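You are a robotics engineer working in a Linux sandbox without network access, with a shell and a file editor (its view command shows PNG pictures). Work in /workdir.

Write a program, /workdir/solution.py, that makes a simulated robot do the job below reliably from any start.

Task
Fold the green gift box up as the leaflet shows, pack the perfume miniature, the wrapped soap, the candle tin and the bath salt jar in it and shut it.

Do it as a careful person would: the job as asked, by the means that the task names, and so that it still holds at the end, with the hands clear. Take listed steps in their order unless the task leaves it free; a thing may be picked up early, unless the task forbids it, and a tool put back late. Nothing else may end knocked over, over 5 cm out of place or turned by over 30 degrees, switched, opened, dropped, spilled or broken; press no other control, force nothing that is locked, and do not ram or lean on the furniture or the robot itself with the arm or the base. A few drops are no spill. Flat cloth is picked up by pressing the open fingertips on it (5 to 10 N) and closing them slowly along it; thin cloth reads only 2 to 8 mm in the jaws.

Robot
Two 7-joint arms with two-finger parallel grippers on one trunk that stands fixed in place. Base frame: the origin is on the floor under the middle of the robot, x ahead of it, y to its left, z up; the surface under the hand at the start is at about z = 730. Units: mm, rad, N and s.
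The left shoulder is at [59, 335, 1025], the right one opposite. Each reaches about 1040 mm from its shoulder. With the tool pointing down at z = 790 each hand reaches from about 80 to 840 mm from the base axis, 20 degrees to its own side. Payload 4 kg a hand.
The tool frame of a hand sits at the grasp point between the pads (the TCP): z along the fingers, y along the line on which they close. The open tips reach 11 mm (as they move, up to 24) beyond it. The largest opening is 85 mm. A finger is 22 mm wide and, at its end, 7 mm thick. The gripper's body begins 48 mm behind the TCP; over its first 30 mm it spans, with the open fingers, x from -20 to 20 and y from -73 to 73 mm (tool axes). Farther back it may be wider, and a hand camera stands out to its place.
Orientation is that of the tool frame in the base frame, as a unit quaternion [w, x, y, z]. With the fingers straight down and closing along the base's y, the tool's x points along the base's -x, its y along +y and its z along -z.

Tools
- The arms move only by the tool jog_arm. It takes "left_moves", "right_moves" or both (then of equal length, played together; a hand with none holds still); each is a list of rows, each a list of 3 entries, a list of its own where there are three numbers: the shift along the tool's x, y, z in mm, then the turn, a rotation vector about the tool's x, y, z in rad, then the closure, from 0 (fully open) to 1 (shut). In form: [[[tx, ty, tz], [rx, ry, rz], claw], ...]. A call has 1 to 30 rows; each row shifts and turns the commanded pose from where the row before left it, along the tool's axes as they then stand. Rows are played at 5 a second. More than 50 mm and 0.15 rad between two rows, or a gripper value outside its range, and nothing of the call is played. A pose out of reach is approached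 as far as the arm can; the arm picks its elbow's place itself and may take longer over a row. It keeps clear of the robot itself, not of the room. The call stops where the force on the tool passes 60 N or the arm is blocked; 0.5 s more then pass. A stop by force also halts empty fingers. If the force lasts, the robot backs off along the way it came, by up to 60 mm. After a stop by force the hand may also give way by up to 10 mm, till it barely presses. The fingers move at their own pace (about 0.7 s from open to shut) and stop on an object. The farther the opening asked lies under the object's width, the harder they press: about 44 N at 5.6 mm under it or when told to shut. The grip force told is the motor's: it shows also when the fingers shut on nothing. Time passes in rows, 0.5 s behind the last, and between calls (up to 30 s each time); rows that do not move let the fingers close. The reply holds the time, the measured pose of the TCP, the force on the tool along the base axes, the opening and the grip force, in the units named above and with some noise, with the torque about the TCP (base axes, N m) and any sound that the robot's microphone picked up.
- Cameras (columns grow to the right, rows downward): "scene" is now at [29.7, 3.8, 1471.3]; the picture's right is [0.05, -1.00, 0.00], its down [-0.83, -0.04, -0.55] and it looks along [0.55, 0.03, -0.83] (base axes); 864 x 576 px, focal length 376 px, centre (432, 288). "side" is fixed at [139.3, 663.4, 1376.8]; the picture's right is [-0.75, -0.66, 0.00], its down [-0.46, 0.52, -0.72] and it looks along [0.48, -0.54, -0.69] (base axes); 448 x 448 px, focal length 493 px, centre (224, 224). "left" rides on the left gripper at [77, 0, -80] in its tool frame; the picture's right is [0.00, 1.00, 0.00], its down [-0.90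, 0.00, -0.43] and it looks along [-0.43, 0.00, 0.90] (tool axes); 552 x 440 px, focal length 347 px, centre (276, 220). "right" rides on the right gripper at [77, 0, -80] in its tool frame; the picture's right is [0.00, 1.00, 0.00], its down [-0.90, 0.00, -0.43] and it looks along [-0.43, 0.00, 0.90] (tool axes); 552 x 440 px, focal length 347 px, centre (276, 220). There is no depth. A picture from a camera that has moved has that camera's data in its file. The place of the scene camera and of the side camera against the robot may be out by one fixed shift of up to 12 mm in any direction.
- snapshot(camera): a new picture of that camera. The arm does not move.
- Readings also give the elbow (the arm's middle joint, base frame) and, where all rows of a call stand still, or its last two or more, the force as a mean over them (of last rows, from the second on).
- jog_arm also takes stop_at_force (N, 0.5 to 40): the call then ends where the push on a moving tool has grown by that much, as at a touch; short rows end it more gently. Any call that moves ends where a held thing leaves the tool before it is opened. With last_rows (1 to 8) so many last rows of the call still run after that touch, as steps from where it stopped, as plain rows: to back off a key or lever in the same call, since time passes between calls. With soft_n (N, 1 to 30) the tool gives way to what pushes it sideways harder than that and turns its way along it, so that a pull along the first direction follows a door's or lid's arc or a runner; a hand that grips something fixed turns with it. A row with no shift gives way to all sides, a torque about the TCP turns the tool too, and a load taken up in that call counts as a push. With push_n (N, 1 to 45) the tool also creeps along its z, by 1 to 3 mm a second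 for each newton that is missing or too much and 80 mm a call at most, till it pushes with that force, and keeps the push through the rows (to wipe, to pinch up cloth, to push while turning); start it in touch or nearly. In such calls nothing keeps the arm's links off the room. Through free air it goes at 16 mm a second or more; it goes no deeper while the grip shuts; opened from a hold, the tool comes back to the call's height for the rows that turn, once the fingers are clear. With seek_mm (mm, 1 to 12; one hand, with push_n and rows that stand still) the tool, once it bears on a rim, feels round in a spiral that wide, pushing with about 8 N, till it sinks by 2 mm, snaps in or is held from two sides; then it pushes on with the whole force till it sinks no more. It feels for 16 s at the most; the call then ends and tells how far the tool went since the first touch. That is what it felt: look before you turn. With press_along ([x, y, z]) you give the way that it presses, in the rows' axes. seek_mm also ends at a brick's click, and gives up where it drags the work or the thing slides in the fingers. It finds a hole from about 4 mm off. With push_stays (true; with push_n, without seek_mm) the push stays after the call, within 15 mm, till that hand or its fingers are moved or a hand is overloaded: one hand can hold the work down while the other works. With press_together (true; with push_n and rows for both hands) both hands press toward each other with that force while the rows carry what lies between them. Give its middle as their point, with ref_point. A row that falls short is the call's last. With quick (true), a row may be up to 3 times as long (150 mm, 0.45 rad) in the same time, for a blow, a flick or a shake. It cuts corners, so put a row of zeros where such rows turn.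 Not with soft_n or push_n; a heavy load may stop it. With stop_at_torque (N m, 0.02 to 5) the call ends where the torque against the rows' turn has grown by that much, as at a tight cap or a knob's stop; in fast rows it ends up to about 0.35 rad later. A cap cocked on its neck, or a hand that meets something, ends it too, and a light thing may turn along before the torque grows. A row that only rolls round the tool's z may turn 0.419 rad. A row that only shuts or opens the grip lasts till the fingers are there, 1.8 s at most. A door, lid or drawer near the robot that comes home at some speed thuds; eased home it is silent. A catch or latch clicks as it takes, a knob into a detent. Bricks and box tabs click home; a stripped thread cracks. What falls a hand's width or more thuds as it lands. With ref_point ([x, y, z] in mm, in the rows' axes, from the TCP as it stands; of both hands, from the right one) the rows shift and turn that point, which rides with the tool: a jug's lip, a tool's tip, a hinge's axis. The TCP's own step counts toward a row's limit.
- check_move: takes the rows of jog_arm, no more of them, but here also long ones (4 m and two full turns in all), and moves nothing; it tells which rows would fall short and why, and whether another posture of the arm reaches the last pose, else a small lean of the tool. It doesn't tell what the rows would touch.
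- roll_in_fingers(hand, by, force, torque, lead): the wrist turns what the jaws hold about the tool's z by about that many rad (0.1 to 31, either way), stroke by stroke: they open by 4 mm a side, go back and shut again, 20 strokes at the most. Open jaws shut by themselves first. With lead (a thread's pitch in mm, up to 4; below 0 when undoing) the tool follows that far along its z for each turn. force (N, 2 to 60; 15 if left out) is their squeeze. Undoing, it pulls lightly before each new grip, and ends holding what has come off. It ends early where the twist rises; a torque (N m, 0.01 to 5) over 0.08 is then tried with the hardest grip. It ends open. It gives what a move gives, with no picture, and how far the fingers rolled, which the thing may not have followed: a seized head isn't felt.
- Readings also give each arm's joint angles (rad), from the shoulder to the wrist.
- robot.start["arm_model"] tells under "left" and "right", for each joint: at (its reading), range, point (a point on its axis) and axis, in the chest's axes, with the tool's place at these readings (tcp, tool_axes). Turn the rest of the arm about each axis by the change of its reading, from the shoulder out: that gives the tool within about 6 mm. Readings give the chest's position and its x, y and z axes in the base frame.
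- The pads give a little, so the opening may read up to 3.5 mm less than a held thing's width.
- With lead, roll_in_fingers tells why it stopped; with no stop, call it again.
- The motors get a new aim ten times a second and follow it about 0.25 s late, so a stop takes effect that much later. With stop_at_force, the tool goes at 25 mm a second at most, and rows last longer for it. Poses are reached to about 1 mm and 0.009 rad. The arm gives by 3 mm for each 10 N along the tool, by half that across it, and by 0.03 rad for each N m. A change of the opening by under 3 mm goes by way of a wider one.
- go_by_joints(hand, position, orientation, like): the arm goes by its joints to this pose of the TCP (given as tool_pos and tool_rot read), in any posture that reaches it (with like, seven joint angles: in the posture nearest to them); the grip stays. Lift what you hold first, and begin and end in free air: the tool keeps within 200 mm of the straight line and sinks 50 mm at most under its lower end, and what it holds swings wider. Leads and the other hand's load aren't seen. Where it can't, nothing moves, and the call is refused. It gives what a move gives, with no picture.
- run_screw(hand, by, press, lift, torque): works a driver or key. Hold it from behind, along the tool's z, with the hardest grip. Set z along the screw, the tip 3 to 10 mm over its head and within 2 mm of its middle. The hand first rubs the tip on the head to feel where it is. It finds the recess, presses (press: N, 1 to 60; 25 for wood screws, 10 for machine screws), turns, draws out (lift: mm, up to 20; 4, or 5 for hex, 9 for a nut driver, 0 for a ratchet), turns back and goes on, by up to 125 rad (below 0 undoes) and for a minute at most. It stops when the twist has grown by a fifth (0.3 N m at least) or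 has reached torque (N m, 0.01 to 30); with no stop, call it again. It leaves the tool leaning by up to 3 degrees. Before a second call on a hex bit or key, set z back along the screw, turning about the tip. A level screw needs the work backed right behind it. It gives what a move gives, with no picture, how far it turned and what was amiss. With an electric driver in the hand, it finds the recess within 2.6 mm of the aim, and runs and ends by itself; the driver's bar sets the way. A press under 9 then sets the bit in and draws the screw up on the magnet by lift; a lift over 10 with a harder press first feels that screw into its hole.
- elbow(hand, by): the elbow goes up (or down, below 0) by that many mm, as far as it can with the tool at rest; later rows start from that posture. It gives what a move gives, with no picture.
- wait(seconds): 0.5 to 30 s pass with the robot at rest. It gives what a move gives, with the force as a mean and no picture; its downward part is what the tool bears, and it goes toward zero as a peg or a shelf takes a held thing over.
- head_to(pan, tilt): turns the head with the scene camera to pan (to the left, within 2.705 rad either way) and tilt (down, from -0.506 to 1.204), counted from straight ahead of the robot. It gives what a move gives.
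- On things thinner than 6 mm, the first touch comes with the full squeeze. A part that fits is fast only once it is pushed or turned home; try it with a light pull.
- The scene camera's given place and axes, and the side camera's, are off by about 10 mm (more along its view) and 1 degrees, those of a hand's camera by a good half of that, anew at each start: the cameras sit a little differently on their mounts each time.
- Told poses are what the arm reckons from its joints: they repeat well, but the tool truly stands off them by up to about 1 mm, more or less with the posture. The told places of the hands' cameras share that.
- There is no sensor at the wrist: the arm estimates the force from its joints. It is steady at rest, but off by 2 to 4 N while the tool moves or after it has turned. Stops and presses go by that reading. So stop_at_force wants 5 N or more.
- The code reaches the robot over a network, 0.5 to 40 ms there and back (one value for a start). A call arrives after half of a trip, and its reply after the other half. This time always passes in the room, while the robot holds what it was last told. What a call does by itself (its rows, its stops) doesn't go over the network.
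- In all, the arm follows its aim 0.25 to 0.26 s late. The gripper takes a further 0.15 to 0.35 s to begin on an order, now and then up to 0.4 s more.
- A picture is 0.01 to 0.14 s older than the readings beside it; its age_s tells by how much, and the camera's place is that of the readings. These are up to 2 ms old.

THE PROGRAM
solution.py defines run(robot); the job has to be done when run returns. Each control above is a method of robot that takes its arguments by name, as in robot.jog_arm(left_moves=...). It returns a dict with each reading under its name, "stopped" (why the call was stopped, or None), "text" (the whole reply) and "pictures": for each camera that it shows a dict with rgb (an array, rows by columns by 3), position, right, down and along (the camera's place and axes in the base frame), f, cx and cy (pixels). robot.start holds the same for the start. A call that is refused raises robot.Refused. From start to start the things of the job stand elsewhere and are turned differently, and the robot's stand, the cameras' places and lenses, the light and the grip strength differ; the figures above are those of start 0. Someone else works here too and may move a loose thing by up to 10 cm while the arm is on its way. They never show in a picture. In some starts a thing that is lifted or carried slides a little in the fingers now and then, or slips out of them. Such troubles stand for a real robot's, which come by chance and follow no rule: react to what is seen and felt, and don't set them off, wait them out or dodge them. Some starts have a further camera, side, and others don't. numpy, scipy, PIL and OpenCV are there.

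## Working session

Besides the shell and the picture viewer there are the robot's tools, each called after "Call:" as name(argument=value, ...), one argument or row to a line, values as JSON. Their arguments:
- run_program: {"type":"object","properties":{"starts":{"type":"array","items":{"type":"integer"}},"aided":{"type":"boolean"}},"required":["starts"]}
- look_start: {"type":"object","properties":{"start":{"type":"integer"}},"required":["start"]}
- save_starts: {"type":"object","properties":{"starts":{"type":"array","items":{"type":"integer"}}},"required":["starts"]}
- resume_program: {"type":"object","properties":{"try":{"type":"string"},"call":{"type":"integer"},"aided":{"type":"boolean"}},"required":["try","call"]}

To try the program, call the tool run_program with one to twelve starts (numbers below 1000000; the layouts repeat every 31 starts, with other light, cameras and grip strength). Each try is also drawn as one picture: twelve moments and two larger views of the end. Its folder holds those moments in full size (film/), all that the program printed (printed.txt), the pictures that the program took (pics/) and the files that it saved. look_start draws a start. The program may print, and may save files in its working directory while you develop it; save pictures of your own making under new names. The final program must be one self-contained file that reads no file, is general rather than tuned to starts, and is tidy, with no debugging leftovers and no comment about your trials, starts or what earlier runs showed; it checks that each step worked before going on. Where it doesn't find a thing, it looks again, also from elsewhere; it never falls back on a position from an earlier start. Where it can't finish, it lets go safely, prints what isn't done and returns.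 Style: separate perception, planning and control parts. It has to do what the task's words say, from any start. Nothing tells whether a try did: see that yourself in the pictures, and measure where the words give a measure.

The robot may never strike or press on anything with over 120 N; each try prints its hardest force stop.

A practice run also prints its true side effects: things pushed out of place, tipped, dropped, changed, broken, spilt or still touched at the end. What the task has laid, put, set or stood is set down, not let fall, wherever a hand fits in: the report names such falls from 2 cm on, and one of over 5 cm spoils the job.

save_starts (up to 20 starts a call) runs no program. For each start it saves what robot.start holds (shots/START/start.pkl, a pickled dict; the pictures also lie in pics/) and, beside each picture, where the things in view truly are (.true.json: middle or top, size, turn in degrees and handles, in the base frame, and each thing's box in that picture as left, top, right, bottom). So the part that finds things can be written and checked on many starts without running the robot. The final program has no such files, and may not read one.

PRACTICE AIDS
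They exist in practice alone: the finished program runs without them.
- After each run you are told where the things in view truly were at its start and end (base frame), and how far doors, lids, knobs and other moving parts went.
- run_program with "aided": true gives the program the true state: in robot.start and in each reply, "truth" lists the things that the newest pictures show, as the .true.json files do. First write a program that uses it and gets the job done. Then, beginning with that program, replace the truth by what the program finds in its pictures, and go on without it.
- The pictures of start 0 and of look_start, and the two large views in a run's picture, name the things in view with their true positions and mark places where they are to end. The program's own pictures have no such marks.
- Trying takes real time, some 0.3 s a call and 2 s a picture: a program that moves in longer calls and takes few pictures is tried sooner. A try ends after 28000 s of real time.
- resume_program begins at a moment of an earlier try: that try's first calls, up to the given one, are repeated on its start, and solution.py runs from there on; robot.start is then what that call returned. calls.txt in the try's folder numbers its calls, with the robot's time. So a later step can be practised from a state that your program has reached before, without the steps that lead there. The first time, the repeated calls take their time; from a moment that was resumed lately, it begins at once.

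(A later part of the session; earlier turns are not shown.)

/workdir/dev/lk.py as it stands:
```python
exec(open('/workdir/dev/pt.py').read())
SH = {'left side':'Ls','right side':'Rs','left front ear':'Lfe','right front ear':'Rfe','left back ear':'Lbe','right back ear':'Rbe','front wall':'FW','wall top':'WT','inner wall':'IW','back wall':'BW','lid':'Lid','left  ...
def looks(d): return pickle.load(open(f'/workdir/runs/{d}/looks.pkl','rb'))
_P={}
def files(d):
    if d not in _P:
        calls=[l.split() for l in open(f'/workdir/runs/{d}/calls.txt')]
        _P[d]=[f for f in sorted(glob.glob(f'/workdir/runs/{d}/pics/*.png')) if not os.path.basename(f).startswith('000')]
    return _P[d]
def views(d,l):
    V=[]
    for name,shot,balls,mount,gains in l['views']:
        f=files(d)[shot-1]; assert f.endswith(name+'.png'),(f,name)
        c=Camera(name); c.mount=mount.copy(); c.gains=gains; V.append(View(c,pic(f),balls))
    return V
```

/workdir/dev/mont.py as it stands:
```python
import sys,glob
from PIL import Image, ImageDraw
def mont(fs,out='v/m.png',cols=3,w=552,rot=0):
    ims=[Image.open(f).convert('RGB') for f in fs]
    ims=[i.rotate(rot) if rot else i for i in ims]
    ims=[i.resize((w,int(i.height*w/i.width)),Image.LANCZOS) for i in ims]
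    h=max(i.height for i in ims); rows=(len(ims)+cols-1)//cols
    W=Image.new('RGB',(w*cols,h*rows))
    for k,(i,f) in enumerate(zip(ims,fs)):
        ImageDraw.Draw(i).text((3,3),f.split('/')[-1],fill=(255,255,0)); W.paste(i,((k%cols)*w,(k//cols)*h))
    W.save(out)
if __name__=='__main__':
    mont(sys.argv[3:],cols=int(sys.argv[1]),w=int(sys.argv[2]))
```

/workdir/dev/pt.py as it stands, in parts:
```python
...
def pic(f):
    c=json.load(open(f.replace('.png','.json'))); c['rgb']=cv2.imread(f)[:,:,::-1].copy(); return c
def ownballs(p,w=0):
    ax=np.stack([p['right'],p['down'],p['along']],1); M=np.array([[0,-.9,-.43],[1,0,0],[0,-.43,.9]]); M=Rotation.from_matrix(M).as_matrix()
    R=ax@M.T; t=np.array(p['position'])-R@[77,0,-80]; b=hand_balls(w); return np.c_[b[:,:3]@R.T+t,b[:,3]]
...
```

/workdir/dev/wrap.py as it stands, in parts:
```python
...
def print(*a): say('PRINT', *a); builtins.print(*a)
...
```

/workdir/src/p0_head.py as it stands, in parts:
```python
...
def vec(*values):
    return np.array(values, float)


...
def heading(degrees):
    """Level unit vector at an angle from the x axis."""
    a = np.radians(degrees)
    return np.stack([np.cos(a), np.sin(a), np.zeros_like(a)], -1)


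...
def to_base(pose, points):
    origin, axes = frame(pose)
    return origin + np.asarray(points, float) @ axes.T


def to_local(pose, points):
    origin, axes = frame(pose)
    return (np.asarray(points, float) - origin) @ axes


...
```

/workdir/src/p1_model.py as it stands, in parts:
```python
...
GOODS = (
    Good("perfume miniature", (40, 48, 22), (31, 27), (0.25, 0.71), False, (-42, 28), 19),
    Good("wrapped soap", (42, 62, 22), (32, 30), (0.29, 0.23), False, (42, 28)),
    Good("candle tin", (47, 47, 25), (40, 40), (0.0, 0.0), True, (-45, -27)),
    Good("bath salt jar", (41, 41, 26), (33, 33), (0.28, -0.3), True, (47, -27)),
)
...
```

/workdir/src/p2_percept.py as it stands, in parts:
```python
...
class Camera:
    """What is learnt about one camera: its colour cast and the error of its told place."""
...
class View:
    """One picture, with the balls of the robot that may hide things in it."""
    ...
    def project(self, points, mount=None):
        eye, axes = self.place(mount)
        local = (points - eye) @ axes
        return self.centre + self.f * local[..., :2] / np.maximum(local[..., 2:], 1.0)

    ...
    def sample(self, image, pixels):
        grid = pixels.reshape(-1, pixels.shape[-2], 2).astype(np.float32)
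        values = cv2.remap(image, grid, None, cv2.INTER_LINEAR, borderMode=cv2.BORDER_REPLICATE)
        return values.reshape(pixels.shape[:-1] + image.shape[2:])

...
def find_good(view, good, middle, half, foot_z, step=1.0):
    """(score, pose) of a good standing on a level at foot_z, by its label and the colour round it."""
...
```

Call:
run_program(
  starts=[0,2,4,5,6,9],
  aided=true,
)

```text
start 0: the program ran to its end; ended at 718 s after 566 calls; force stops 0; side effects: none; picture: runs/064_start0/film.png
truly, at the start (base frame, mm): green gift box middle [542.0, 140.0, 731.0], turned 79.0 degrees; perfume miniature middle [445.0, -126.0, 749.0], turned 51.0 degrees; green gift box inside top [540.0, 140.0, 733.0], turned 79.0 degrees; wrapped soap middle [498.0, -61.0, 749.0], turned 55.0 degrees; candle tin middle [522.0, -189.0, 750.0], turned 51.0 degrees; bath salt jar middle [576.0, -124.0, 751.0], turned 51.0 degrees; goods board middle [509.0, -124.0, 734.0], turned 51.0 degrees; green gift box back wall middle [448.0, 158.0, 731.0], turned to -0.0 degrees (shut 90.0, open 0.0); green gift box right side middle [564.0, 254.0, 731.0], turned to 0.0 degrees (shut 90.0, open 0.0); green gift box right back ear middle [470.0, 271.0, 731.0], turned to 0.0 degrees (shut 90.0, open 0.0); green gift box front wall middle [636.0, 122.0, 731.0], turned to -0.0 degrees (shut 90.0, open 0.0); green gift box left side middle [520.0, 26.0, 731.0], turned to 0.0 degrees (shut 90.0, open 0.0); green gift box wall top middle [658.0, 118.0, 731.0], turned to -0.0 degrees (shut 90.0, open 0.0); green gift box left back ear middle [427.0, 45.0, 731.0], turned to 0.0 degrees (shut 90.0, open 0.0); green gift box right front ear middle [659.0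, 235.0, 731.0], turned to 0.0 degrees (shut 90.0, open 0.0); green gift box lid middle [359.0, 175.0, 731.0], turned to 0.0 degrees (shut 90.0, open 0.0)
truly, at the end (base frame, mm): green gift box middle [542.0, 168.0, 731.0], turned 55.0 degrees; perfume miniature middle [491.0, 144.0, 744.0], turned 144.0 degrees; green gift box inside top [541.0, 169.0, 733.0], turned 55.0 degrees; wrapped soap middle [572.0, 198.0, 744.0], turned 147.0 degrees; candle tin middle [530.0, 113.0, 745.0], turned -169.0 degrees; bath salt jar middle [609.0, 179.0, 746.0], turned 10.0 degrees; green gift box lid flap middle [325.0, 322.0, 743.0], turned to 51.7 degrees (shut 90.0, open 0.0); green gift box right lid wing middle [441.0, 351.0, 746.0], turned to 95.3 degrees (shut 90.0, open 0.0); green gift box lid middle [391.0, 276.0, 732.0], turned to -0.0 degrees (shut 90.0, open 0.0); green gift box left lid wing middle [336.0, 203.0, 746.0], turned to 95.4 degrees (shut 90.0, open 0.0); green gift box right back ear middle [527.0, 270.0, 750.0], turned to 94.1 degrees (shut 90.0, open 0.0); green gift box back wall middle [464.0, 223.0, 731.0], turned to 0.0 degrees (shut 90.0, open 0.0); green gift box left back ear middle [441.0, 148.0, 750.0], turned to 93.8 degrees (shut 90.0, open 0.0); green gift box right side middle [598.0, 246.0, 751.0], turned to 90.6 degrees (shut 90.0, open 0.0); goods board middle [509.0, -124.0, 734.0], turned 51.0 degrees; green gift box left side middle [487.0, 89.0, 751.0], turned to 90.5 degrees (shut 90.0, open 0.0)
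truly, parts that move: green gift box back wall turns from 90 (shut) to 0 (open) degrees: -0 at the start, -0.3 to 0.9 on the way, 0 at the end; green gift box right side turns from 90 (shut) to 0 (open) degrees: 0 at the start, 0 to 160.1 on the way, 90.6 at the end; green gift box right back ear turns from 90 (shut) to 0 (open) degrees: 0 at the start, -77.1 to 164.6 on the way, 94.1 at the end; green gift box front wall turns from 90 (shut) to 0 (open) degrees: -0 at the start, -0 to 90.8 on the way, 89.2 at the end; green gift box left side turns from 90 (shut) to 0 (open) degrees: 0 at the start, 0 to 160.1 on the way, 90.5 at the end; green gift box wall top turns from 90 (shut) to 0 (open) degrees: -0 at the start, -0 to 98.5 on the way, 86.3 at the end; green gift box left back ear turns from 90 (shut) to 0 (open) degrees: 0 at the start, -77 to 164.3 on the way, 93.8 at the end; green gift box right front ear turns from 90 (shut) to 0 (open) degrees: 0 at the start, -77.1 to 158 on the way, 89.5 at the end
Giving up: the wrapped soap is not in the fingers. Not done: goods, lid

start 2: the program ran to its end; ended at 594 s after 406 calls; force stops 0; side effects: none; picture: runs/064_start2/film.png
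truly, at the start (base frame, mm): green gift box middle [658.0, 52.0, 731.0], turned 102.0 degrees; perfume miniature middle [386.0, -174.0, 749.0], turned -31.0 degrees; green gift box inside top [657.0, 51.0, 733.0], turned 102.0 degrees; wrapped soap middle [458.0, -218.0, 749.0], turned -27.0 degrees; candle tin middle [335.0, -260.0, 750.0], turned -31.0 degrees; bath salt jar middle [407.0, -304.0, 751.0], turned -31.0 degrees; green gift box back wall middle [565.0, 31.0, 731.0], turned to -0.0 degrees (shut 90.0, open 0.0); green gift box right back ear middle [541.0, 144.0, 731.0], turned to 0.0 degrees (shut 90.0, open 0.0); green gift box lid middle [477.0, 12.0, 731.0], turned to 0.0 degrees (shut 90.0, open 0.0); green gift box right lid wing middle [451.0, 115.0, 731.0], turned to 0.0 degrees (shut 90.0, open 0.0); green gift box right side middle [634.0, 165.0, 731.0], turned to 0.0 degrees (shut 90.0, open 0.0); green gift box lid flap middle [392.0, -7.0, 731.0], turned to 0.0 degrees (shut 90.0, open 0.0); green gift box left back ear middle [591.0, -81.0, 731.0], turned to 0.0 degrees (shut 90.0, open 0.0); green gift box left lid wing middle [497.0, -93.0, 731.0], turned to 0.0 degrees (shut 90.0, open 0.0); green gift box left side middle [683.0, -61.0, 731.0], turned to 0.0 degrees (shut 90.0, open 0.0); green gift box front wall middle [752.0, 72.0, 731.0], turned to -0.0 degrees (shut 90.0, open 0.0)
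truly, at the end (base frame, mm): green gift box middle [574.0, 11.0, 731.0], turned 14.0 degrees; perfume miniature middle [518.0, 27.0, 744.0], turned 104.0 degrees; green gift box inside top [573.0, 12.0, 733.0], turned 14.0 degrees; wrapped soap middle [606.0, 47.0, 744.0], turned 103.0 degrees; candle tin middle [536.0, -26.0, 745.0], turned -105.0 degrees; bath salt jar middle [626.0, -4.0, 746.0], turned 73.0 degrees; goods board middle [398.0, -237.0, 734.0], turned -31.0 degrees; green gift box left back ear middle [483.0, 63.0, 750.0], turned to 89.3 degrees (shut 90.0, open 0.0); green gift box left front ear middle [521.0, -78.0, 750.0], turned to 89.5 degrees (shut 90.0, open 0.0)
truly, parts that move: green gift box back wall turns from 90 (shut) to 0 (open) degrees: -0 at the start, -0.2 to 91 on the way, 86.9 at the end; green gift box right back ear turns from 90 (shut) to 0 (open) degrees: 0 at the start, -78.1 to 163.8 on the way, 89.3 at the end; green gift box lid turns from 90 (shut) to 0 (open) degrees: 0 at the start, -0.3 to 95.7 on the way, 95.7 at the end; green gift box right lid wing turns from 90 (shut) to 0 (open) degrees: 0 at the start, 0 to 172 on the way, 97.6 at the end; green gift box right side turns from 90 (shut) to 0 (open) degrees: 0 at the start, 0 to 160.4 on the way, 91.1 at the end; green gift box lid flap turns from 90 (shut) to 0 (open) degrees: 0 at the start, 0 to 99.2 on the way, 83.5 at the end; green gift box left back ear turns from 90 (shut) to 0 (open) degrees: 0 at the start, -77.5 to 165.7 on the way, 89.3 at the end; green gift box left lid wing turns from 90 (shut) to 0 (open) degrees: 0 at the start, 0 to 170.6 on the way, 96.1 at the end

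start 4: the program ran to its end; ended at 630 s after 435 calls; force stops 1, the hardest at 60 N; side effects: none; picture: runs/064_start4/film.png
truly, at the start (base frame, mm): green gift box middle [428.0, 234.0, 731.0], turned -113.0 degrees; perfume miniature middle [519.0, -149.0, 749.0], turned 33.0 degrees; green gift box inside top [430.0, 234.0, 733.0], turned -113.0 degrees; wrapped soap middle [589.0, -103.0, 749.0], turned 37.0 degrees; candle tin middle [573.0, -233.0, 750.0], turned 33.0 degrees; bath salt jar middle [644.0, -187.0, 751.0], turned 33.0 degrees; green gift box right side middle [384.0, 128.0, 731.0], turned to 0.0 degrees (shut 90.0, open 0.0); green gift box right back ear middle [471.0, 91.0, 731.0], turned to 0.0 degrees (shut 90.0, open 0.0); green gift box back wall middle [517.0, 197.0, 731.0], turned to -0.0 degrees (shut 90.0, open 0.0); green gift box right lid wing middle [561.0, 63.0, 731.0], turned to 0.0 degrees (shut 90.0, open 0.0); green gift box right front ear middle [294.0, 165.0, 731.0], turned to -0.0 degrees (shut 90.0, open 0.0); goods board middle [580.0, -167.0, 734.0], turned 33.0 degrees; green gift box lid middle [600.0, 162.0, 731.0], turned to 0.0 degrees (shut 90.0, open 0.0); green gift box front wall middle [340.0, 271.0, 731.0], turned to -0.0 degrees (shut 90.0, open 0.0); green gift box wall top middle [319.0, 280.0, 731.0], turned to -0.0 degrees (shut 90.0, open 0.0); green gift box inner wall middle [299.0, 288.0, 731.0], turned to -0.0 degrees (shut 90.0, open 0.0)
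truly, at the end (base frame, mm): green gift box middle [458.0, 54.0, 731.0], turned -12.0 degrees; perfume miniature middle [432.0, 88.0, 744.0], turned -102.0 degrees; green gift box inside top [458.0, 56.0, 733.0], turned -12.0 degrees; wrapped soap middle [504.0, 74.0, 744.0], turned -102.0 degrees; candle tin middle [409.0, 37.0, 745.0], turned 111.0 degrees; bath salt jar middle [495.0, 18.0, 746.0], turned 110.0 degrees; green gift box left back ear middle [401.0, 142.0, 750.0], turned to 89.3 degrees (shut 90.0, open 0.0); green gift box back wall middle [475.0, 130.0, 751.0], turned to 86.9 degrees (shut 90.0, open 0.0); green gift box left lid wing middle [371.0, 78.0, 752.0], turned to 97.5 degrees (shut 90.0, open 0.0); green gift box left side middle [364.0, 74.0, 751.0], turned to 91.2 degrees (shut 90.0, open 0.0); goods board middle [580.0, -167.0, 734.0], turned 33.0 degrees; green gift box lid middle [459.0, 61.0, 766.0], turned to 95.6 degrees (shut 90.0, open 0.0); green gift box right back ear middle [546.0, 110.0, 750.0], turned to 89.3 degrees (shut 90.0, open 0.0)
truly, parts that move: green gift box right side turns from 90 (shut) to 0 (open) degrees: 0 at the start, 0 to 159.9 on the way, 91 at the end; green gift box right back ear turns from 90 (shut) to 0 (open) degrees: 0 at the start, -76.4 to 160.8 on the way, 89.3 at the end; green gift box back wall turns from 90 (shut) to 0 (open) degrees: -0 at the start, -0.2 to 91.4 on the way, 86.9 at the end; green gift box right lid wing turns from 90 (shut) to 0 (open) degrees: 0 at the start, 0 to 172 on the way, 96.8 at the end; green gift box right front ear turns from 90 (shut) to 0 (open) degrees: -0 at the start, -76.4 to 154.3 on the way, 89.5 at the end; green gift box lid turns from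 90 (shut) to 0 (open) degrees: 0 at the start, -0.3 to 95.6 on the way, 95.6 at the end; green gift box front wall turns from 90 (shut) to 0 (open) degrees: -0 at the start, -0 to 90.8 on the way, 89.2 at the end; green gift box wall top turns from 90 (shut) to 0 (open) degrees: -0 at the start, -0 to 98.7 on the way, 88.5 at the end

start 5: the program ran to its end; ended at 417 s after 286 calls; force stops 0; side effects: none; picture: runs/064_start5/film.png
truly, at the start (base frame, mm): green gift box middle [359.0, 200.0, 731.0], turned -92.0 degrees; perfume miniature middle [498.0, -85.0, 749.0], turned -6.0 degrees; green gift box inside top [361.0, 200.0, 733.0], turned -92.0 degrees; wrapped soap middle [581.0, -94.0, 749.0], turned -2.0 degrees; candle tin middle [487.0, -185.0, 750.0], turned -6.0 degrees; bath salt jar middle [571.0, -194.0, 751.0], turned -6.0 degrees; goods board middle [535.0, -138.0, 734.0], turned -6.0 degrees; green gift box back wall middle [455.0, 197.0, 731.0], turned to -0.0 degrees (shut 90.0, open 0.0); green gift box right back ear middle [450.0, 82.0, 731.0], turned to 0.0 degrees (shut 90.0, open 0.0); green gift box right side middle [355.0, 84.0, 731.0], turned to 0.0 degrees (shut 90.0, open 0.0); green gift box right lid wing middle [544.0, 88.0, 731.0], turned to 0.0 degrees (shut 90.0, open 0.0); green gift box lid middle [545.0, 194.0, 731.0], turned to 0.0 degrees (shut 90.0, open 0.0); green gift box left back ear middle [458.0, 312.0, 731.0], turned to 0.0 degrees (shut 90.0, open 0.0); green gift box front wall middle [263.0, 203.0, 731.0], turned to -0.0 degrees (shut 90.0, open 0.0); green gift box right front ear middle [259.0, 88.0, 731.0], turned to 0.0 degrees (shut 90.0, open 0.0); green gift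 box left side middle [363.0, 316.0, 731.0], turned to 0.0 degrees (shut 90.0, open 0.0)
truly, at the end (base frame, mm): green gift box middle [548.0, 373.0, 731.0], turned 168.0 degrees; perfume miniature middle [498.0, -85.0, 749.0], turned -6.0 degrees; green gift box inside top [547.0, 372.0, 733.0], turned 168.0 degrees; wrapped soap middle [581.0, -94.0, 749.0], turned -2.0 degrees; candle tin middle [487.0, -185.0, 750.0], turned -6.0 degrees; bath salt jar middle [571.0, -194.0, 751.0], turned -6.0 degrees; green gift box right side middle [453.0, 394.0, 751.0], turned to 89.7 degrees (shut 90.0, open 0.0); green gift box right back ear middle [459.0, 319.0, 750.0], turned to 92.9 degrees (shut 90.0, open 0.0); green gift box right front ear middle [492.0, 461.0, 751.0], turned to 89.5 degrees (shut 90.0, open 0.0); green gift box wall top middle [563.0, 445.0, 770.0], turned to 82.9 degrees (shut 90.0, open 0.0); green gift box right lid wing middle [404.0, 212.0, 732.0], turned to 0.0 degrees (shut 90.0, open 0.0); green gift box inner wall middle [563.0, 442.0, 752.0], turned to 96.0 degrees (shut 90.0, open 0.0); green gift box front wall middle [564.0, 448.0, 751.0], turned to 89.2 degrees (shut 90.0, open 0.0); green gift box back wall middle [527.0, 280.0, 732.0], turned to 0.0 degrees (shut 90.0, open 0.0); green gift box lid middle [508.0, 191.0, 732.0], turned to -0.0 degrees (shut 90.0, open 0.0); green gift box left back ear middle [605.0, 286.0, 750.0], turned to 91.3 degrees (shut 90.0, open 0.0)
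truly, parts that move: green gift box back wall turns from 90 (shut) to 0 (open) degrees: -0 at the start, -0.4 to 2.1 on the way, 0 at the end; green gift box right back ear turns from 90 (shut) to 0 (open) degrees: 0 at the start, -75.4 to 161.4 on the way, 92.9 at the end; green gift box right side turns from 90 (shut) to 0 (open) degrees: 0 at the start, 0 to 159.6 on the way, 89.7 at the end; green gift box right lid wing turns from 90 (shut) to 0 (open) degrees: 0 at the start, 0 to 0 on the way, 0 at the end; green gift box lid turns from 90 (shut) to 0 (open) degrees: 0 at the start, -0.4 to 0.1 on the way, -0 at the end; green gift box left back ear turns from 90 (shut) to 0 (open) degrees: 0 at the start, -72.5 to 160.2 on the way, 91.3 at the end; green gift box front wall turns from 90 (shut) to 0 (open) degrees: -0 at the start, -0 to 90.8 on the way, 89.2 at the end; green gift box right front ear turns from 90 (shut) to 0 (open) degrees: 0 at the start, -75.5 to 155.2 on the way, 89.5 at the end
Giving up: the inner wall has not come down. Not done: front wall, tabs, left wing, right wing, flap, goods, lid

start 6: the program ran to its end; ended at 598 s after 416 calls; force stops 0; side effects: none; picture: runs/064_start6/film.png
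truly, at the start (base frame, mm): green gift box middle [395.0, 207.0, 731.0], turned -26.0 degrees; perfume miniature middle [549.0, -75.0, 749.0], turned -37.0 degrees; green gift box inside top [396.0, 209.0, 733.0], turned -26.0 degrees; wrapped soap middle [616.0, -125.0, 749.0], turned -33.0 degrees; candle tin middle [489.0, -155.0, 750.0], turned -37.0 degrees; bath salt jar middle [557.0, -205.0, 751.0], turned -37.0 degrees; green gift box right back ear middle [540.0, 241.0, 731.0], turned to 0.0 degrees (shut 90.0, open 0.0); green gift box right side middle [499.0, 156.0, 731.0], turned to 0.0 degrees (shut 90.0, open 0.0); green gift box right lid wing middle [574.0, 329.0, 731.0], turned to 0.0 degrees (shut 90.0, open 0.0); green gift box back wall middle [437.0, 293.0, 731.0], turned to -0.0 degrees (shut 90.0, open 0.0); green gift box lid middle [477.0, 374.0, 731.0], turned to 0.0 degrees (shut 90.0, open 0.0); green gift box right front ear middle [456.0, 69.0, 731.0], turned to 0.0 degrees (shut 90.0, open 0.0); gift box leaflet middle [805.0, 280.0, 863.0], turned -92.0 degrees; green gift box front wall middle [352.0, 121.0, 731.0], turned to -0.0 degrees (shut 90.0, open 0.0); green gift box lid flap middle [516.0, 451.0, 731.0], turned to 0.0 degrees (shut 90.0, open 0.0); green gift box left back ear middle [334.0, 343.0, 731.0], turned to 0.0 degrees (shut 90.0, open 0.0)
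truly, at the end (base frame, mm): green gift box middle [411.0, 86.0, 731.0], turned -16.0 degrees; perfume miniature middle [387.0, 118.0, 744.0], turned -106.0 degrees; green gift box inside top [412.0, 87.0, 733.0], turned -16.0 degrees; wrapped soap middle [460.0, 101.0, 744.0], turned -105.0 degrees; candle tin middle [360.0, 71.0, 745.0], turned 38.0 degrees; bath salt jar middle [448.0, 46.0, 746.0], turned 38.0 degrees; green gift box left back ear middle [359.0, 176.0, 750.0], turned to 89.3 degrees (shut 90.0, open 0.0); green gift box back wall middle [432.0, 160.0, 751.0], turned to 86.9 degrees (shut 90.0, open 0.0); green gift box left lid wing middle [326.0, 115.0, 752.0], turned to 97.4 degrees (shut 90.0, open 0.0); green gift box left side middle [319.0, 111.0, 751.0], turned to 90.6 degrees (shut 90.0, open 0.0); green gift box lid middle [413.0, 92.0, 766.0], turned to 95.6 degrees (shut 90.0, open 0.0); green gift box right back ear middle [503.0, 136.0, 750.0], turned to 89.3 degrees (shut 90.0, open 0.0); goods board middle [554.0, -138.0, 734.0], turned -37.0 degrees; green gift box left front ear middle [322.0, 34.0, 750.0], turned to 89.5 degrees (shut 90.0, open 0.0); green gift box right lid wing middle [500.0, 66.0, 752.0], turned to 97.4 degrees (shut 90.0, open 0.0); green gift box wall top middle [392.0, 15.0, 770.0], turned to 85.5 degrees (shut 90.0, open 0.0)
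truly, parts that move: green gift box right back ear turns from 90 (shut) to 0 (open) degrees: 0 at the start, -78.2 to 163.3 on the way, 89.3 at the end; green gift box right side turns from 90 (shut) to 0 (open) degrees: 0 at the start, 0 to 160.4 on the way, 90.7 at the end; green gift box right lid wing turns from 90 (shut) to 0 (open) degrees: 0 at the start, 0 to 172 on the way, 97.4 at the end; green gift box back wall turns from 90 (shut) to 0 (open) degrees: -0 at the start, -0.2 to 91.1 on the way, 86.9 at the end; green gift box lid turns from 90 (shut) to 0 (open) degrees: 0 at the start, -0.4 to 95.7 on the way, 95.6 at the end; green gift box right front ear turns from 90 (shut) to 0 (open) degrees: 0 at the start, -78.2 to 155.3 on the way, 89.5 at the end; green gift box front wall turns from 90 (shut) to 0 (open) degrees: -0 at the start, -0 to 90.8 on the way, 89.2 at the end; green gift box lid flap turns from 90 (shut) to 0 (open) degrees: 0 at the start, 0 to 102.8 on the way, 83.7 at the end

start 9: the program ran to its end; ended at 618 s after 439 calls; force stops 0; side effects: none; picture: runs/064_start9/film.png
truly, at the start (base frame, mm): green gift box middle [568.0, 151.0, 731.0], turned -90.0 degrees; perfume miniature middle [378.0, -243.0, 749.0], turned 75.0 degrees; green gift box inside top [570.0, 151.0, 733.0], turned -90.0 degrees; wrapped soap middle [400.0, -162.0, 749.0], turned 79.0 degrees; candle tin middle [474.0, -270.0, 750.0], turned 75.0 degrees; bath salt jar middle [496.0, -189.0, 751.0], turned 75.0 degrees; green gift box front wall middle [473.0, 151.0, 731.0], turned to -0.0 degrees (shut 90.0, open 0.0); green gift box wall top middle [450.0, 151.0, 731.0], turned to -0.0 degrees (shut 90.0, open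 0.0); goods board middle [435.0, -215.0, 734.0], turned 75.0 degrees; green gift box left front ear middle [472.0, 266.0, 731.0], turned to -0.0 degrees (shut 90.0, open 0.0); green gift box inner wall middle [428.0, 151.0, 731.0], turned to 0.0 degrees (shut 90.0, open 0.0); green gift box left side middle [569.0, 267.0, 731.0], turned to 0.0 degrees (shut 90.0, open 0.0); green gift box right front ear middle [472.0, 36.0, 731.0], turned to 0.0 degrees (shut 90.0, open 0.0); green gift box back wall middle [664.0, 151.0, 731.0], turned to -0.0 degrees (shut 90.0, open 0.0); green gift box right side middle [568.0, 35.0, 731.0], turned to 0.0 degrees (shut 90.0, open 0.0); green gift box left back ear middle [664.0, 266.0, 731.0], turned to 0.0 degrees (shut 90.0, open 0.0)
truly, at the end (base frame, mm): green gift box middle [565.0, 5.0, 731.0], turned 11.0 degrees; perfume miniature middle [509.0, 23.0, 744.0], turned 101.0 degrees; green gift box inside top [564.0, 6.0, 733.0], turned 11.0 degrees; wrapped soap middle [600.0, 41.0, 744.0], turned 100.0 degrees; candle tin middle [526.0, -30.0, 745.0], turned 161.0 degrees; bath salt jar middle [614.0, -12.0, 746.0], turned 176.0 degrees; goods board middle [435.0, -215.0, 734.0], turned 75.0 degrees; green gift box left front ear middle [508.0, -81.0, 750.0], turned to 89.5 degrees (shut 90.0, open 0.0); green gift box left back ear middle [478.0, 61.0, 750.0], turned to 91.5 degrees (shut 90.0, open 0.0)
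truly, parts that move: green gift box front wall turns from 90 (shut) to 0 (open) degrees: -0 at the start, -0 to 90.8 on the way, 89.2 at the end; green gift box wall top turns from 90 (shut) to 0 (open) degrees: -0 at the start, -0 to 98.9 on the way, 88 at the end; green gift box left front ear turns from 90 (shut) to 0 (open) degrees: -0 at the start, -77.4 to 158.8 on the way, 89.5 at the end; green gift box inner wall turns from 90 (shut) to 0 (open) degrees: 0 at the start, 0 to 108.5 on the way, 91 at the end; green gift box left side turns from 90 (shut) to 0 (open) degrees: 0 at the start, 0 to 160.2 on the way, 91 at the end; green gift box right front ear turns from 90 (shut) to 0 (open) degrees: 0 at the start, -78.3 to 155.9 on the way, 89.5 at the end; green gift box back wall turns from 90 (shut) to 0 (open) degrees: -0 at the start, -0.2 to 91 on the way, 87.1 at the end; green gift box right side turns from 90 (shut) to 0 (open) degrees: 0 at the start, 0 to 160.5 on the way, 91.7 at the end
```

```bash
cd /workdir; for d in runs/064_*; do echo "== $d"; grep -v '^@' $d/log.txt | grep -E '!!|END|PRINT|survey|inspect|find_box|heard|push_tabs|SLIDE|Trace|Error|seen' | cut -c1-170; done
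```

```text
== runs/064_start0
survey box 0.88 board 0.71 leaflet 0.92 board 0.78 leaflet 0.93 [[-5, 0, 1]] []
#51 t85 SLIDE left [541, 138, 78] -> [521, 178, 58]
  push_tabs  t296 FW90 WT70 IW108 |l 2.4,-57.1,10.2 F-2,-1,-2 |r 0.6,47.0,7.7 F-1,12,-29
    #232 heard: click, click
  !! #336 t462 stopped in row 4 (left hand): the held thing left the tool; the commanded pose is now the measured one
  !! #392 t532 the bath salt jar is not in its place
  !! #400 t537 not in its place: wrapped soap, bath salt jar
  !! #452 t588 the wrapped soap is not in the fingers
  !! #464 t599 not in its place: wrapped soap
  !! #521 t658 stopped in row 1 (left hand): the held thing left the tool; the commanded pose is now the measured one
  !! #544 t692 the wrapped soap is not in the fingers
  !! #559 t708 the wrapped soap is not in the fingers
PRINT Giving up: the wrapped soap is not in the fingers. Not done: goods, lid
END #566 t718 real 1306 cpu 66 Ls90 Rs91 Lfe90 Rfe90 Lbe94 Rbe94 FW89 WT86 IW93 Lw95 Rw95 Fl52 todo ['goods', 'lid']
== runs/064_start2
survey box 0.91 board 0.80 leaflet 0.93 board 0.79 leaflet 0.91 [[-2, 1, -1]] []
#142 t200 SLIDE right [656, 50, 102] -> [576, 10, 12]
  push_tabs  t297 FW89 WT80 IW99 |l 0.6,51.6,7.0 F-1,11,-34 |r 1.9,-53.1,6.5 F-1,0,-0
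    #206 heard: click, click
END #406 t594 real 1170 cpu 42 Ls91 Rs91 Lfe90 Rfe90 Lbe89 Rbe89 FW89 WT89 IW90 BW87 Lid96 Lw96 Rw98 Fl84 todo []
== runs/064_start4
survey box 0.90 board 0.74 leaflet 0.90 board 0.80 leaflet 0.88 [[0, -1, -1]] []
  !! #189 t269 stopped in row 3 (left hand): the force on the tool passed its limit at 60 N (the readings are from after the stop); the commanded pose is now the measured
  push_tabs  t269 FW89 WT78 IW101 |l -0.3,34.5,7.5 F1,12,-40 |r -1.1,-58.6,8.2 F0,0,0
    #208 heard: click, click
  push_tabs  t311 FW89 WT83 IW96 |l 0.7,33.6,6.3 F-0,13,-39 |r 0.2,-54.5,7.5 F-2,1,-2
#307 t424 SLIDE right [417, 235, -112] -> [457, 55, -12]
END #435 t630 real 1185 cpu 41 Ls91 Rs91 Lfe90 Rfe90 Lbe89 Rbe89 FW89 WT88 IW90 BW87 Lid96 Lw98 Rw97 Fl84 todo []
== runs/064_start5
survey box 0.93 board 0.82 leaflet 0.92 board 0.80 leaflet 0.90 [[-3, -2, -2]] []
#163 t229 SLIDE left [358, 198, -91] -> [538, 318, -191]
  !! #202 t298 the inner wall has not come down
  push_tabs  t298 FW88 WT81 IW84 tilt1 |l 0.0,-66.6,5.8 F-2,-16,1 |r 0.7,52.8,5.9 F-1,7,-23
 #209 find_box
 #210 inspect front wall
  !! #236 t355 the inner wall has not come down
  push_tabs  t355 FW90 WT70 IW109 |l -0.0,-67.0,3.5 F-0,-12,5 |r 0.2,50.4,5.9 F1,9,-21
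    #255 heard: click, click
  !! #256 t377 the finger did not get over the front wall
  !! #282 t409 the inner wall has not come down
  push_tabs  t409 FW89 WT83 IW98 |l -1.3,-69.5,5.8 F0,-17,1 |r 2.7,49.4,6.0 F-1,10,-21
PRINT Giving up: the inner wall has not come down. Not done: front wall, tabs, left wing, right wing, flap, goods, lid
END #286 t417 real 829 cpu 48 Ls90 Rs90 Lfe90 Rfe90 Lbe91 Rbe93 FW89 WT83 IW96 todo ['front wall', 'tabs', 'left wing']
== runs/064_start6
survey box 0.94 board 0.83 leaflet 0.89 board 0.79 leaflet 0.88 [[-2, -2, 1]] [[-1, -1, -2]]
#145 t207 SLIDE right [391, 207, -26] -> [411, 87, -16]
    #207 heard: click, click
  push_tabs  t302 FW89 WT80 IW98 |l -0.2,51.8,5.5 F0,11,-38 |r 1.0,-52.3,9.8 F-1,0,-1
END #416 t598 real 1174 cpu 49 Ls91 Rs91 Lfe90 Rfe90 Lbe89 Rbe89 FW89 WT86 IW93 BW87 Lid96 Lw97 Rw97 Fl84 todo []
== runs/064_start9
survey box 0.96 board 0.77 leaflet 0.92 board 0.76 leaflet 0.92 [[-7, 3, 1]] []
  push_tabs  t262 FW89 WT78 IW101 |l 0.1,34.7,5.9 F0,11,-38 |r 1.7,-53.3,8.3 F-2,2,-1
    #196 heard: click, click
 #228 inspect left wing
  !! #234 t323 the left wing stands at only 28 degrees
#260 t350 SLIDE left [567, 146, -89] -> [567, 6, 10]
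END #439 t618 real 1153 cpu 42 Ls91 Rs92 Lfe90 Rfe90 Lbe92 Rbe92 FW89 WT88 IW91 BW87 Lid96 Lw97 Rw98 Fl84 todo []
```

```bash
cd /workdir && sed -n '/GOODS/,$p' runs/064_start0/log.txt | cut -c1-220; echo; sed -n '/SLIDE/,$p' runs/064_start5/log.txt | cut -c1-220;  echo; sed -n '/FRONT WALL/,/WING/p' runs/064_start4/log.txt | cut -c1-220; echo; sed -n '/LEFT WING/,/SLIDE/p' runs/064_start9/log.txt | cut -c1-220
```

```text
#312 t426 GOODS cost 0.1 box [525, 177, 57]: l [-42, -27] cam0 lean0@-90
 #312 t426 perfume miniature
 #330 t451 wrapped soap
    #336 stopped in row 4 (left hand): the held thing left the tool; the commanded pose is now the measured one
  !! #336 t462 stopped in row 4 (left hand): the held thing left the tool; the commanded pose is now the measured one
  trouble    t462  |l -218.0,-108.1,51.2 F0,0,0
@342
#342 t466 GOODS cost 0.1 box [526, 180, 57]: l [-42, -27] cam0 lean0@-90
 #342 t466 wrapped soap
 #360 t488 candle tin
 #376 t510 bath salt jar
  !! #392 t532 the bath salt jar is not in its place
  trouble    t532  |l 46.8,-27.0,105.1 F1,-1,-0 w50.9
@398
#398 t535 GOODS cost 0.1 box [525, 178, 56]: l [-42, -27] cam0 lean0@-90
  !! #400 t537 not in its place: wrapped soap, bath salt jar
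  trouble    t537 
@443
#443 t572 GOODS cost 0.1 box [524, 179, 57]: l [-42, -27] cam0 lean0@-90
 #443 t572 wrapped soap
  !! #452 t588 the wrapped soap is not in the fingers
  trouble    t588  |l 41.7,29.5,7.8 F1,-4,-3 w27.7
@462
#462 t596 GOODS cost 0.2 box [522, 179, 56]: l [-42, -27] cam0 lean0@-90
  !! #464 t599 not in its place: wrapped soap
  trouble    t599 
@506
#506 t632 GOODS cost 0.1 box [525, 179, 56]: l [-42, -27] cam0 lean0@-90
 #506 t632 wrapped soap
    #521 stopped in row 1 (left hand): the held thing left the tool; the commanded pose is now the measured one
  !! #521 t658 stopped in row 1 (left hand): the held thing left the tool; the commanded pose is now the measured one
  trouble    t658  |l 41.4,9.3,5.1 F0,0,0 w30.0
@531
#531 t666 GOODS cost 0.1 box [525, 178, 56]: l [-42, -27] cam0 lean0@-90
 #531 t666 wrapped soap
  !! #544 t692 the wrapped soap is not in the fingers
  trouble    t692  |l 41.8,-4.8,6.8 F1,-2,2 w28.9
@554
#554 t700 GOODS cost 0.1 box [532, 173, 55]: l [-42, -27] cam0 lean0@-90
 #554 t700 wrapped soap
  !! #559 t708 the wrapped soap is not in the fingers
  trouble    t708  |l 43.2,-6.5,5.5 F0,-0,2 w29.6
PRINT Giving up: the wrapped soap is not in the fingers. Not done: goods, lid
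END #566 t718 real 1306 cpu 66 Ls90 Rs91 Lfe90 Rfe90 Lbe94 Rbe94 FW89 WT86 IW93 Lw95 Rw95 Fl52 todo ['goods', 'lid']

#163 t229 SLIDE left [358, 198, -91] -> [538, 318, -191]
#175 t258 FRONT WALL cost 0.4 box [539, 319, -191]: l [0, -180] cam-90 lean0@-90; r [0, 52] cam135 lean27@90
  !! #202 t298 the inner wall has not come down
  trouble    t298 FW88 WT81 IW84 tilt1 |l 0.0,-66.6,5.8 F-2,-16,1 |r 0.7,52.8,5.9 F-1,7,-23
  push_tabs  t298 FW88 WT81 IW84 tilt1 |l 0.0,-66.6,5.8 F-2,-16,1 |r 0.7,52.8,5.9 F-1,7,-23
  look22 slr LOST err [ -6.8 -35.2   1. ] FW0/51 WT0/56 IW0/42 5.0s
 #209 find_box
 #210 inspect front wall
  look23 lsls  err [ 1.5 -0.6 -0.5] FW52/51 WT53/56 IW43/42 6.1s
@217
#217 t326 FRONT WALL cost 0.5 box [545, 354, 167]: l [0, -180] cam-90 lean0@-90; r [0, 52] cam135 lean27@90
  !! #236 t355 the inner wall has not come down
  trouble    t355 FW90 WT70 IW109 |l -0.0,-67.0,3.5 F-0,-12,5 |r 0.2,50.4,5.9 F1,9,-21
  push_tabs  t355 FW90 WT70 IW109 |l -0.0,-67.0,3.5 F-0,-12,5 |r 0.2,50.4,5.9 F1,9,-21
  look26 slr  err [-0.2 -3.1 -0.7] FW86/89 WT66/78 IW41/101 0.2s
@243
#243 t360 FRONT WALL cost 0.6 box [546, 364, 167]: l [0, -180] cam-90 lean0@-90; r [0, 52] cam135 lean27@90
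    #255 heard: click, click
  !! #256 t377 the finger did not get over the front wall
  trouble    t377 FW91 WT80 IW99 tilt2 |l 0.9,-80.8,41.4 F-1,25,-5 |r -1.1,59.1,5.9 F-1,-14,-28
  look29 slr  err [-0.3 -2.4 -0.8] FW86/89 WT67/80 IW37/98 0.2s
@263
#263 t382 FRONT WALL cost 0.5 box [545, 356, 168]: l [0, -180] cam-90 lean0@-90; r [0, 52] cam135 lean27@90
  !! #282 t409 the inner wall has not come down
  trouble    t409 FW89 WT83 IW98 |l -1.3,-69.5,5.8 F0,-17,1 |r 2.7,49.4,6.0 F-1,10,-21
  push_tabs  t409 FW89 WT83 IW98 |l -1.3,-69.5,5.8 F0,-17,1 |r 2.7,49.4,6.0 F-1,10,-21
PRINT Giving up: the inner wall has not come down. Not done: front wall, tabs, left wing, right wing, flap, goods, lid
END #286 t417 real 829 cpu 48 Ls90 Rs90 Lfe90 Rfe90 Lbe91 Rbe93 FW89 WT83 IW96 todo ['front wall', 'tabs', 'left wing']

#163 t229 FRONT WALL cost 0.8 box [427, 233, -112]: r [0, -180] cam-90 lean14@-0; l [0, 35] cam90 lean27@-225
    #189 stopped in row 3 (left hand): the force on the tool passed its limit at 60 N (the readings are from after the stop); the commanded pose is now the measured one
  !! #189 t269 stopped in row 3 (left hand): the force on the tool passed its limit at 60 N (the readings are from after the stop); the commanded pose is now the measured one
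  trouble    t269 FW89 WT78 IW101 |l -0.3,34.5,7.5 F1,12,-40 |r -1.1,-58.6,8.2 F0,0,0
  push_tabs  t269 FW89 WT78 IW101 |l -0.3,34.5,7.5 F1,12,-40 |r -1.1,-58.6,8.2 F0,0,0
  look20 slr  err [ 1.6  0.8 -0.3] FW86/89 WT87/79 IW48/99 4.7s
@196
#196 t279 FRONT WALL cost 0.7 box [426, 235, -113]: r [0, -180] cam-90 lean14@-0; l [0, 35] cam90 lean27@-225
    #208 heard: click, click
  push_tabs  t311 FW89 WT83 IW96 |l 0.7,33.6,6.3 F-0,13,-39 |r 0.2,-54.5,7.5 F-2,1,-2
  look23 srl  err [ 1.3  0.4 -0.5] FW85/89 WT89/88 IW90/90 0.3s
@229
#229 t320 LEFT WING cost 0.3 box [426, 235, -113]: l [-143, 196] cam180 lean0@-90; r [30, 196] cam45 lean14@0

#203 t271 LEFT WING cost 1.3 box [569, 151, -90]: l [-143, 196] cam180 lean14@-90; r [52, 196] cam0 lean27@-45
  look23 slr  err [ 0.7  1.5 -0.2] WT100/88 Lw28/29 1.8s
 #228 inspect left wing
  look24 lsls  err [-0.9  2.3 -0.5] WT100/88 Lw28/29 0.3s
  !! #234 t323 the left wing stands at only 28 degrees
  trouble    t323 Lw29 |l -131.5,173.5,117.1 F0,0,0
  look25 slr  err [-0.4  3.2 -0.7] WT100/88 Lw29/29 0.2s
@240
#240 t327 LEFT WING cost 1.2 box [566, 147, -89]: l [-143, 196] cam180 lean14@-90; r [30, 196] cam45 lean27@-45
  look28 slr  err [ 0.6  2.2 -0.4] WT100/88 Lw96/98 0.2s
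@260
#260 t350 SLIDE left [567, 146, -89] -> [567, 6, 10]
```

```bash
cd /workdir && ls runs/064_start0/pics | grep png | awk -F_ '$1>335' | tr '\n' ' '
```

```text
337_left.png 339_left.png 345_scene.png 346_left.png 353_left.png 355_left.png 362_scene.png 363_left.png 364_right.png 367_left.png 369_left.png 375_scene.png 376_left.png 383_left.png 385_right.png 391_scene.png 392_right.png 399_right.png 401_left.png 407_scene.png 408_left.png 415_left.png 418_scene.png 419_left.png 420_right.png 423_left.png 464_scene.png 465_left.png 466_right.png 469_left.png 471_left.png 473_left.png 483_scene.png 484_left.png 485_right.png 488_left.png 528_scene.png 529_left.png 530_right.png 533_left.png 535_left.png 537_left.png 539_left.png 541_left.png 543_left.png 554_scene.png 555_left.png 556_right.png 559_left.png 561_left.png 563_left.png 565_left.png 567_left.png 577_scene.png 578_left.png 579_right.png 582_left.png 
```

```bash
cd /workdir && python3 dev/mont.py 3 500 $(for n in 367 415 423 469 473 488; do echo runs/064_start0/pics/${n}_left.png; done); sed -n '392,460p' runs/064_start0/calls.txt | awk '{printf "%s:%s:%s ",$1,$2,substr($4,1,4)}'
```

```text
392:532.2:snap 393:532.9:jog_ 394:534.0:wait 395:534.0:snap 396:534.0:snap 397:534.0:snap 398:535.3:wait 399:537.0:jog_ 400:537.1:snap 401:540.9:jog_ 402:541.6:jog_ 403:542.3:jog_ 404:543.0:jog_ 405:543.8:jog_ 406:544.5:jog_ 407:545.2:jog_ 408:545.9:jog_ 409:546.7:jog_ 410:547.4:jog_ 411:548.1:jog_ 412:548.8:jog_ 413:549.6:jog_ 414:550.3:jog_ 415:551.0:jog_ 416:551.7:jog_ 417:552.5:jog_ 418:553.2:jog_ 419:553.9:jog_ 420:554.6:jog_ 421:555.4:jog_ 422:556.1:jog_ 423:556.8:jog_ 424:557.5:jog_ 425:558.3:jog_ 426:559.0:jog_ 427:559.7:jog_ 428:560.4:jog_ 429:561.2:jog_ 430:561.9:jog_ 431:562.6:jog_ 432:563.3:jog_ 433:564.1:jog_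 434:564.8:jog_ 435:565.5:jog_ 436:567.5:jog_ 437:568.2:jog_ 438:569.7:jog_ 439:570.7:wait 440:570.8:snap 441:570.8:snap 442:570.8:snap 443:572.1:wait 444:574.6:jog_ 445:574.6:snap 446:578.6:jog_ 447:578.6:snap 448:583.0:jog_ 449:583.0:snap 450:585.2:jog_ 451:586.5:jog_ 452:588.3:jog_ 453:589.0:jog_ 454:589.7:jog_ 455:591.5:jog_ 456:592.2:jog_ 457:593.7:jog_ 458:594.7:wait 459:594.7:snap 460:594.8:snap 
```

View /workdir/v/m.png

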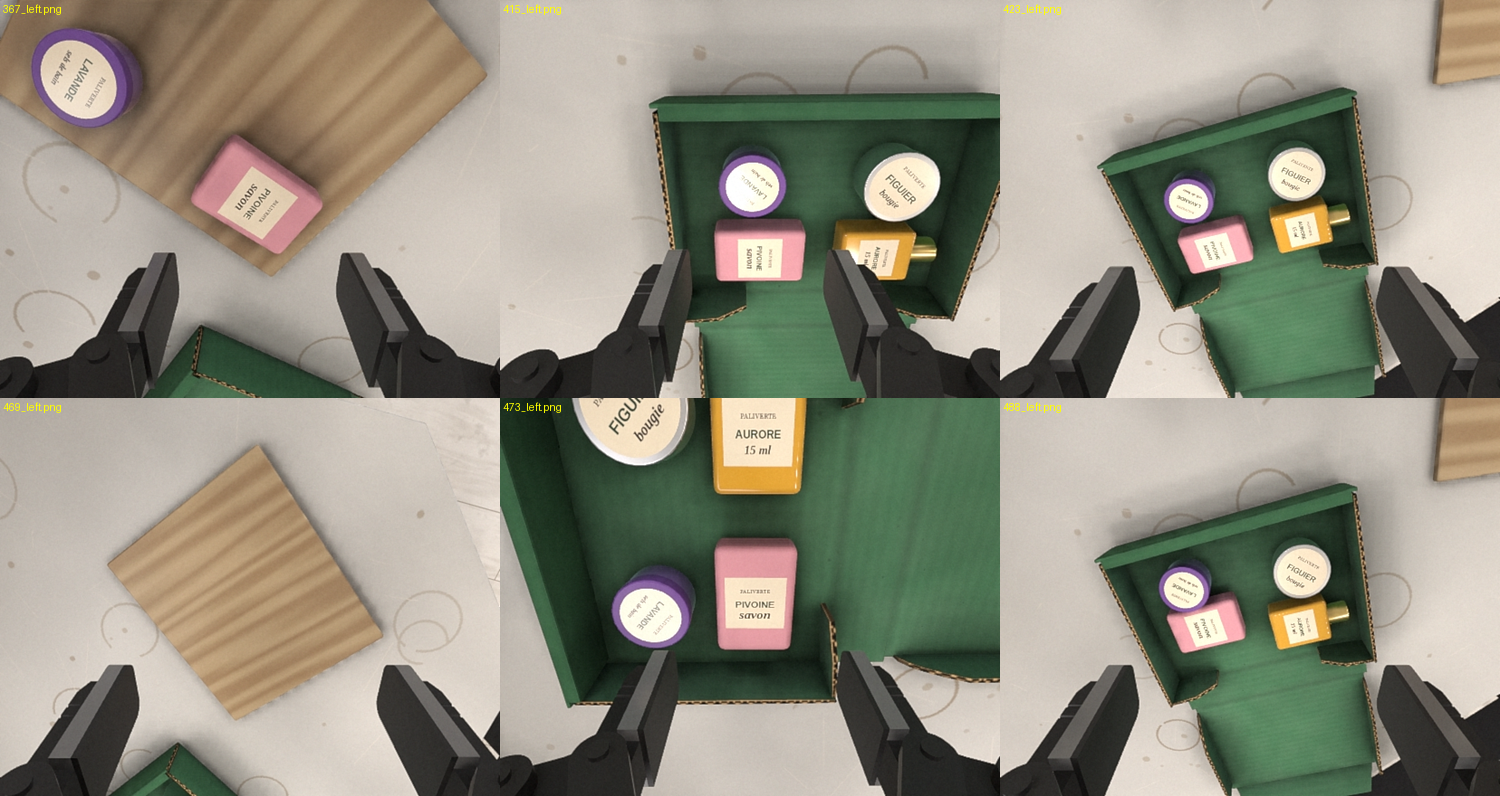

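```bash
cd /workdir && cat > dev/t11.py <<'E'
exec(open('/workdir/dev/lk.py').read())
d='064_start0'; l=looks(d)[-1]; cams={v[0]:v for v in l['views']}
for n in (415,423,488):
    c=Camera('left'); c.mount,c.gains=cams['left'][3:5]; p=pic(f'/workdir/runs/{d}/pics/{n}_left.png'); v=View(c,p,ownballs(p,85 if n!=415 else 51))
    for g in GOODS:
        m=to_base((525,179,56.5),(*g.slot,0)); s,pl=find_good(v,g,m,15,733)
        q=lambda r:(lambda c:((c[0]-c[1])/(c[0]+4),(c[0]-c[2])/(c[0]+4),c[0]))(np.median(v.sample(v.rgb,v.project(vec(*pl[:2],733+g.size[2])+heading(np.arange(0,360,10.))*r)),0))
        print(n,g.name[:8],'%.2f'%s,to_local((525,179,56.5),(*pl[:2],0))[:2],np.round(q(10),2),np.round(q(g.size[0]/2-2),2),c.gains)
E
python3 dev/t11.py; grep -n "def find_good" -A14 src/p2_percept.py
```

```text
415 perfume  0.19 [-40.61  27.72] [  0.05   0.13 242.48] [  0.24   0.64 215.  ] [0.96 1.   1.05]
415 wrapped  0.42 [41.45 28.83] [ -0.02   0.06 243.81] [  0.26   0.21 239.65] [0.96 1.   1.05]
415 candle t 0.68 [-45.82 -23.95] [  0.03   0.1  235.38] [ -0.    -0.   228.34] [0.96 1.   1.05]
415 bath sal 0.00 [ 46.45 -26.17] [ -0.04  -0.02 244.58] [  0.26  -0.27 138.93] [0.96 1.   1.05]
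423 perfume  0.56 [-40.33  29.1 ] [ -0.01   0.08 244.53] [  0.2    0.66 232.59] [0.96 1.   1.05]
423 wrapped  0.09 [40.61 28.28] [ -0.04   0.01 243.88] [  0.23   0.18 243.75] [0.96 1.   1.05]
423 candle t 0.52 [-45.82 -23.95] [  0.03   0.11 233.78] [  0.     0.01 205.58] [0.96 1.   1.05]
423 bath sal 0.10 [ 46.45 -26.17] [ -0.02   0.04 243.22] [  0.27  -0.28 138.28] [0.96 1.   1.05]
488 perfume  0.70 [-39.78  28.27] [  0.     0.08 244.36] [  0.2    0.65 230.22] [0.96 1.   1.05]
488 wrapped  0.20 [40.82  8.03] [ -0.02   0.04 242.54] [  0.26   0.2  242.74] [0.96 1.   1.05]
488 candle t 0.61 [-51.37 -22.82] [  0.03   0.11 231.29] [  0.     0.01 206.53] [0.96 1.   1.05]
488 bath sal 0.38 [ 46.42 -33.38] [ -0.01   0.08 243.19] [  0.26  -0.28 134.84] [0.96 1.   1.05]
176:def find_good(view, good, middle, half, foot_z, step=1.0):
177-    """(score, pose) of a good standing on a level at foot_z, by its label and the colour round it."""
178-    rgb, valid, points = view.from_above(middle, half + 35, step, foot_z + good.size[2])
179-    cream = likeness(rgb, CREAM, 0.13)
180-    colour = likeness(rgb, good.colour, 0.25 if any(good.colour) else 0.13)
181-
182-    def scores_at(yaw):
183-        label, top = (patch(size, yaw, step, int(40 / step), good.is_round) for size in (good.label, good.size))
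184-        hidden = 1 - match(np.ones_like(cream), valid, top)
185-        return (match(cream, valid, label) + match(colour * (1 - cream), valid, top - label)) / 2 - hidden
186-    return best_of([0] if good.is_round else np.arange(0, 180, 3 * step), scores_at, points)
187-
188-
189-def search_box(view, angles):
190-    """(score, pose) of the box, roughly, by its green shape."""
```

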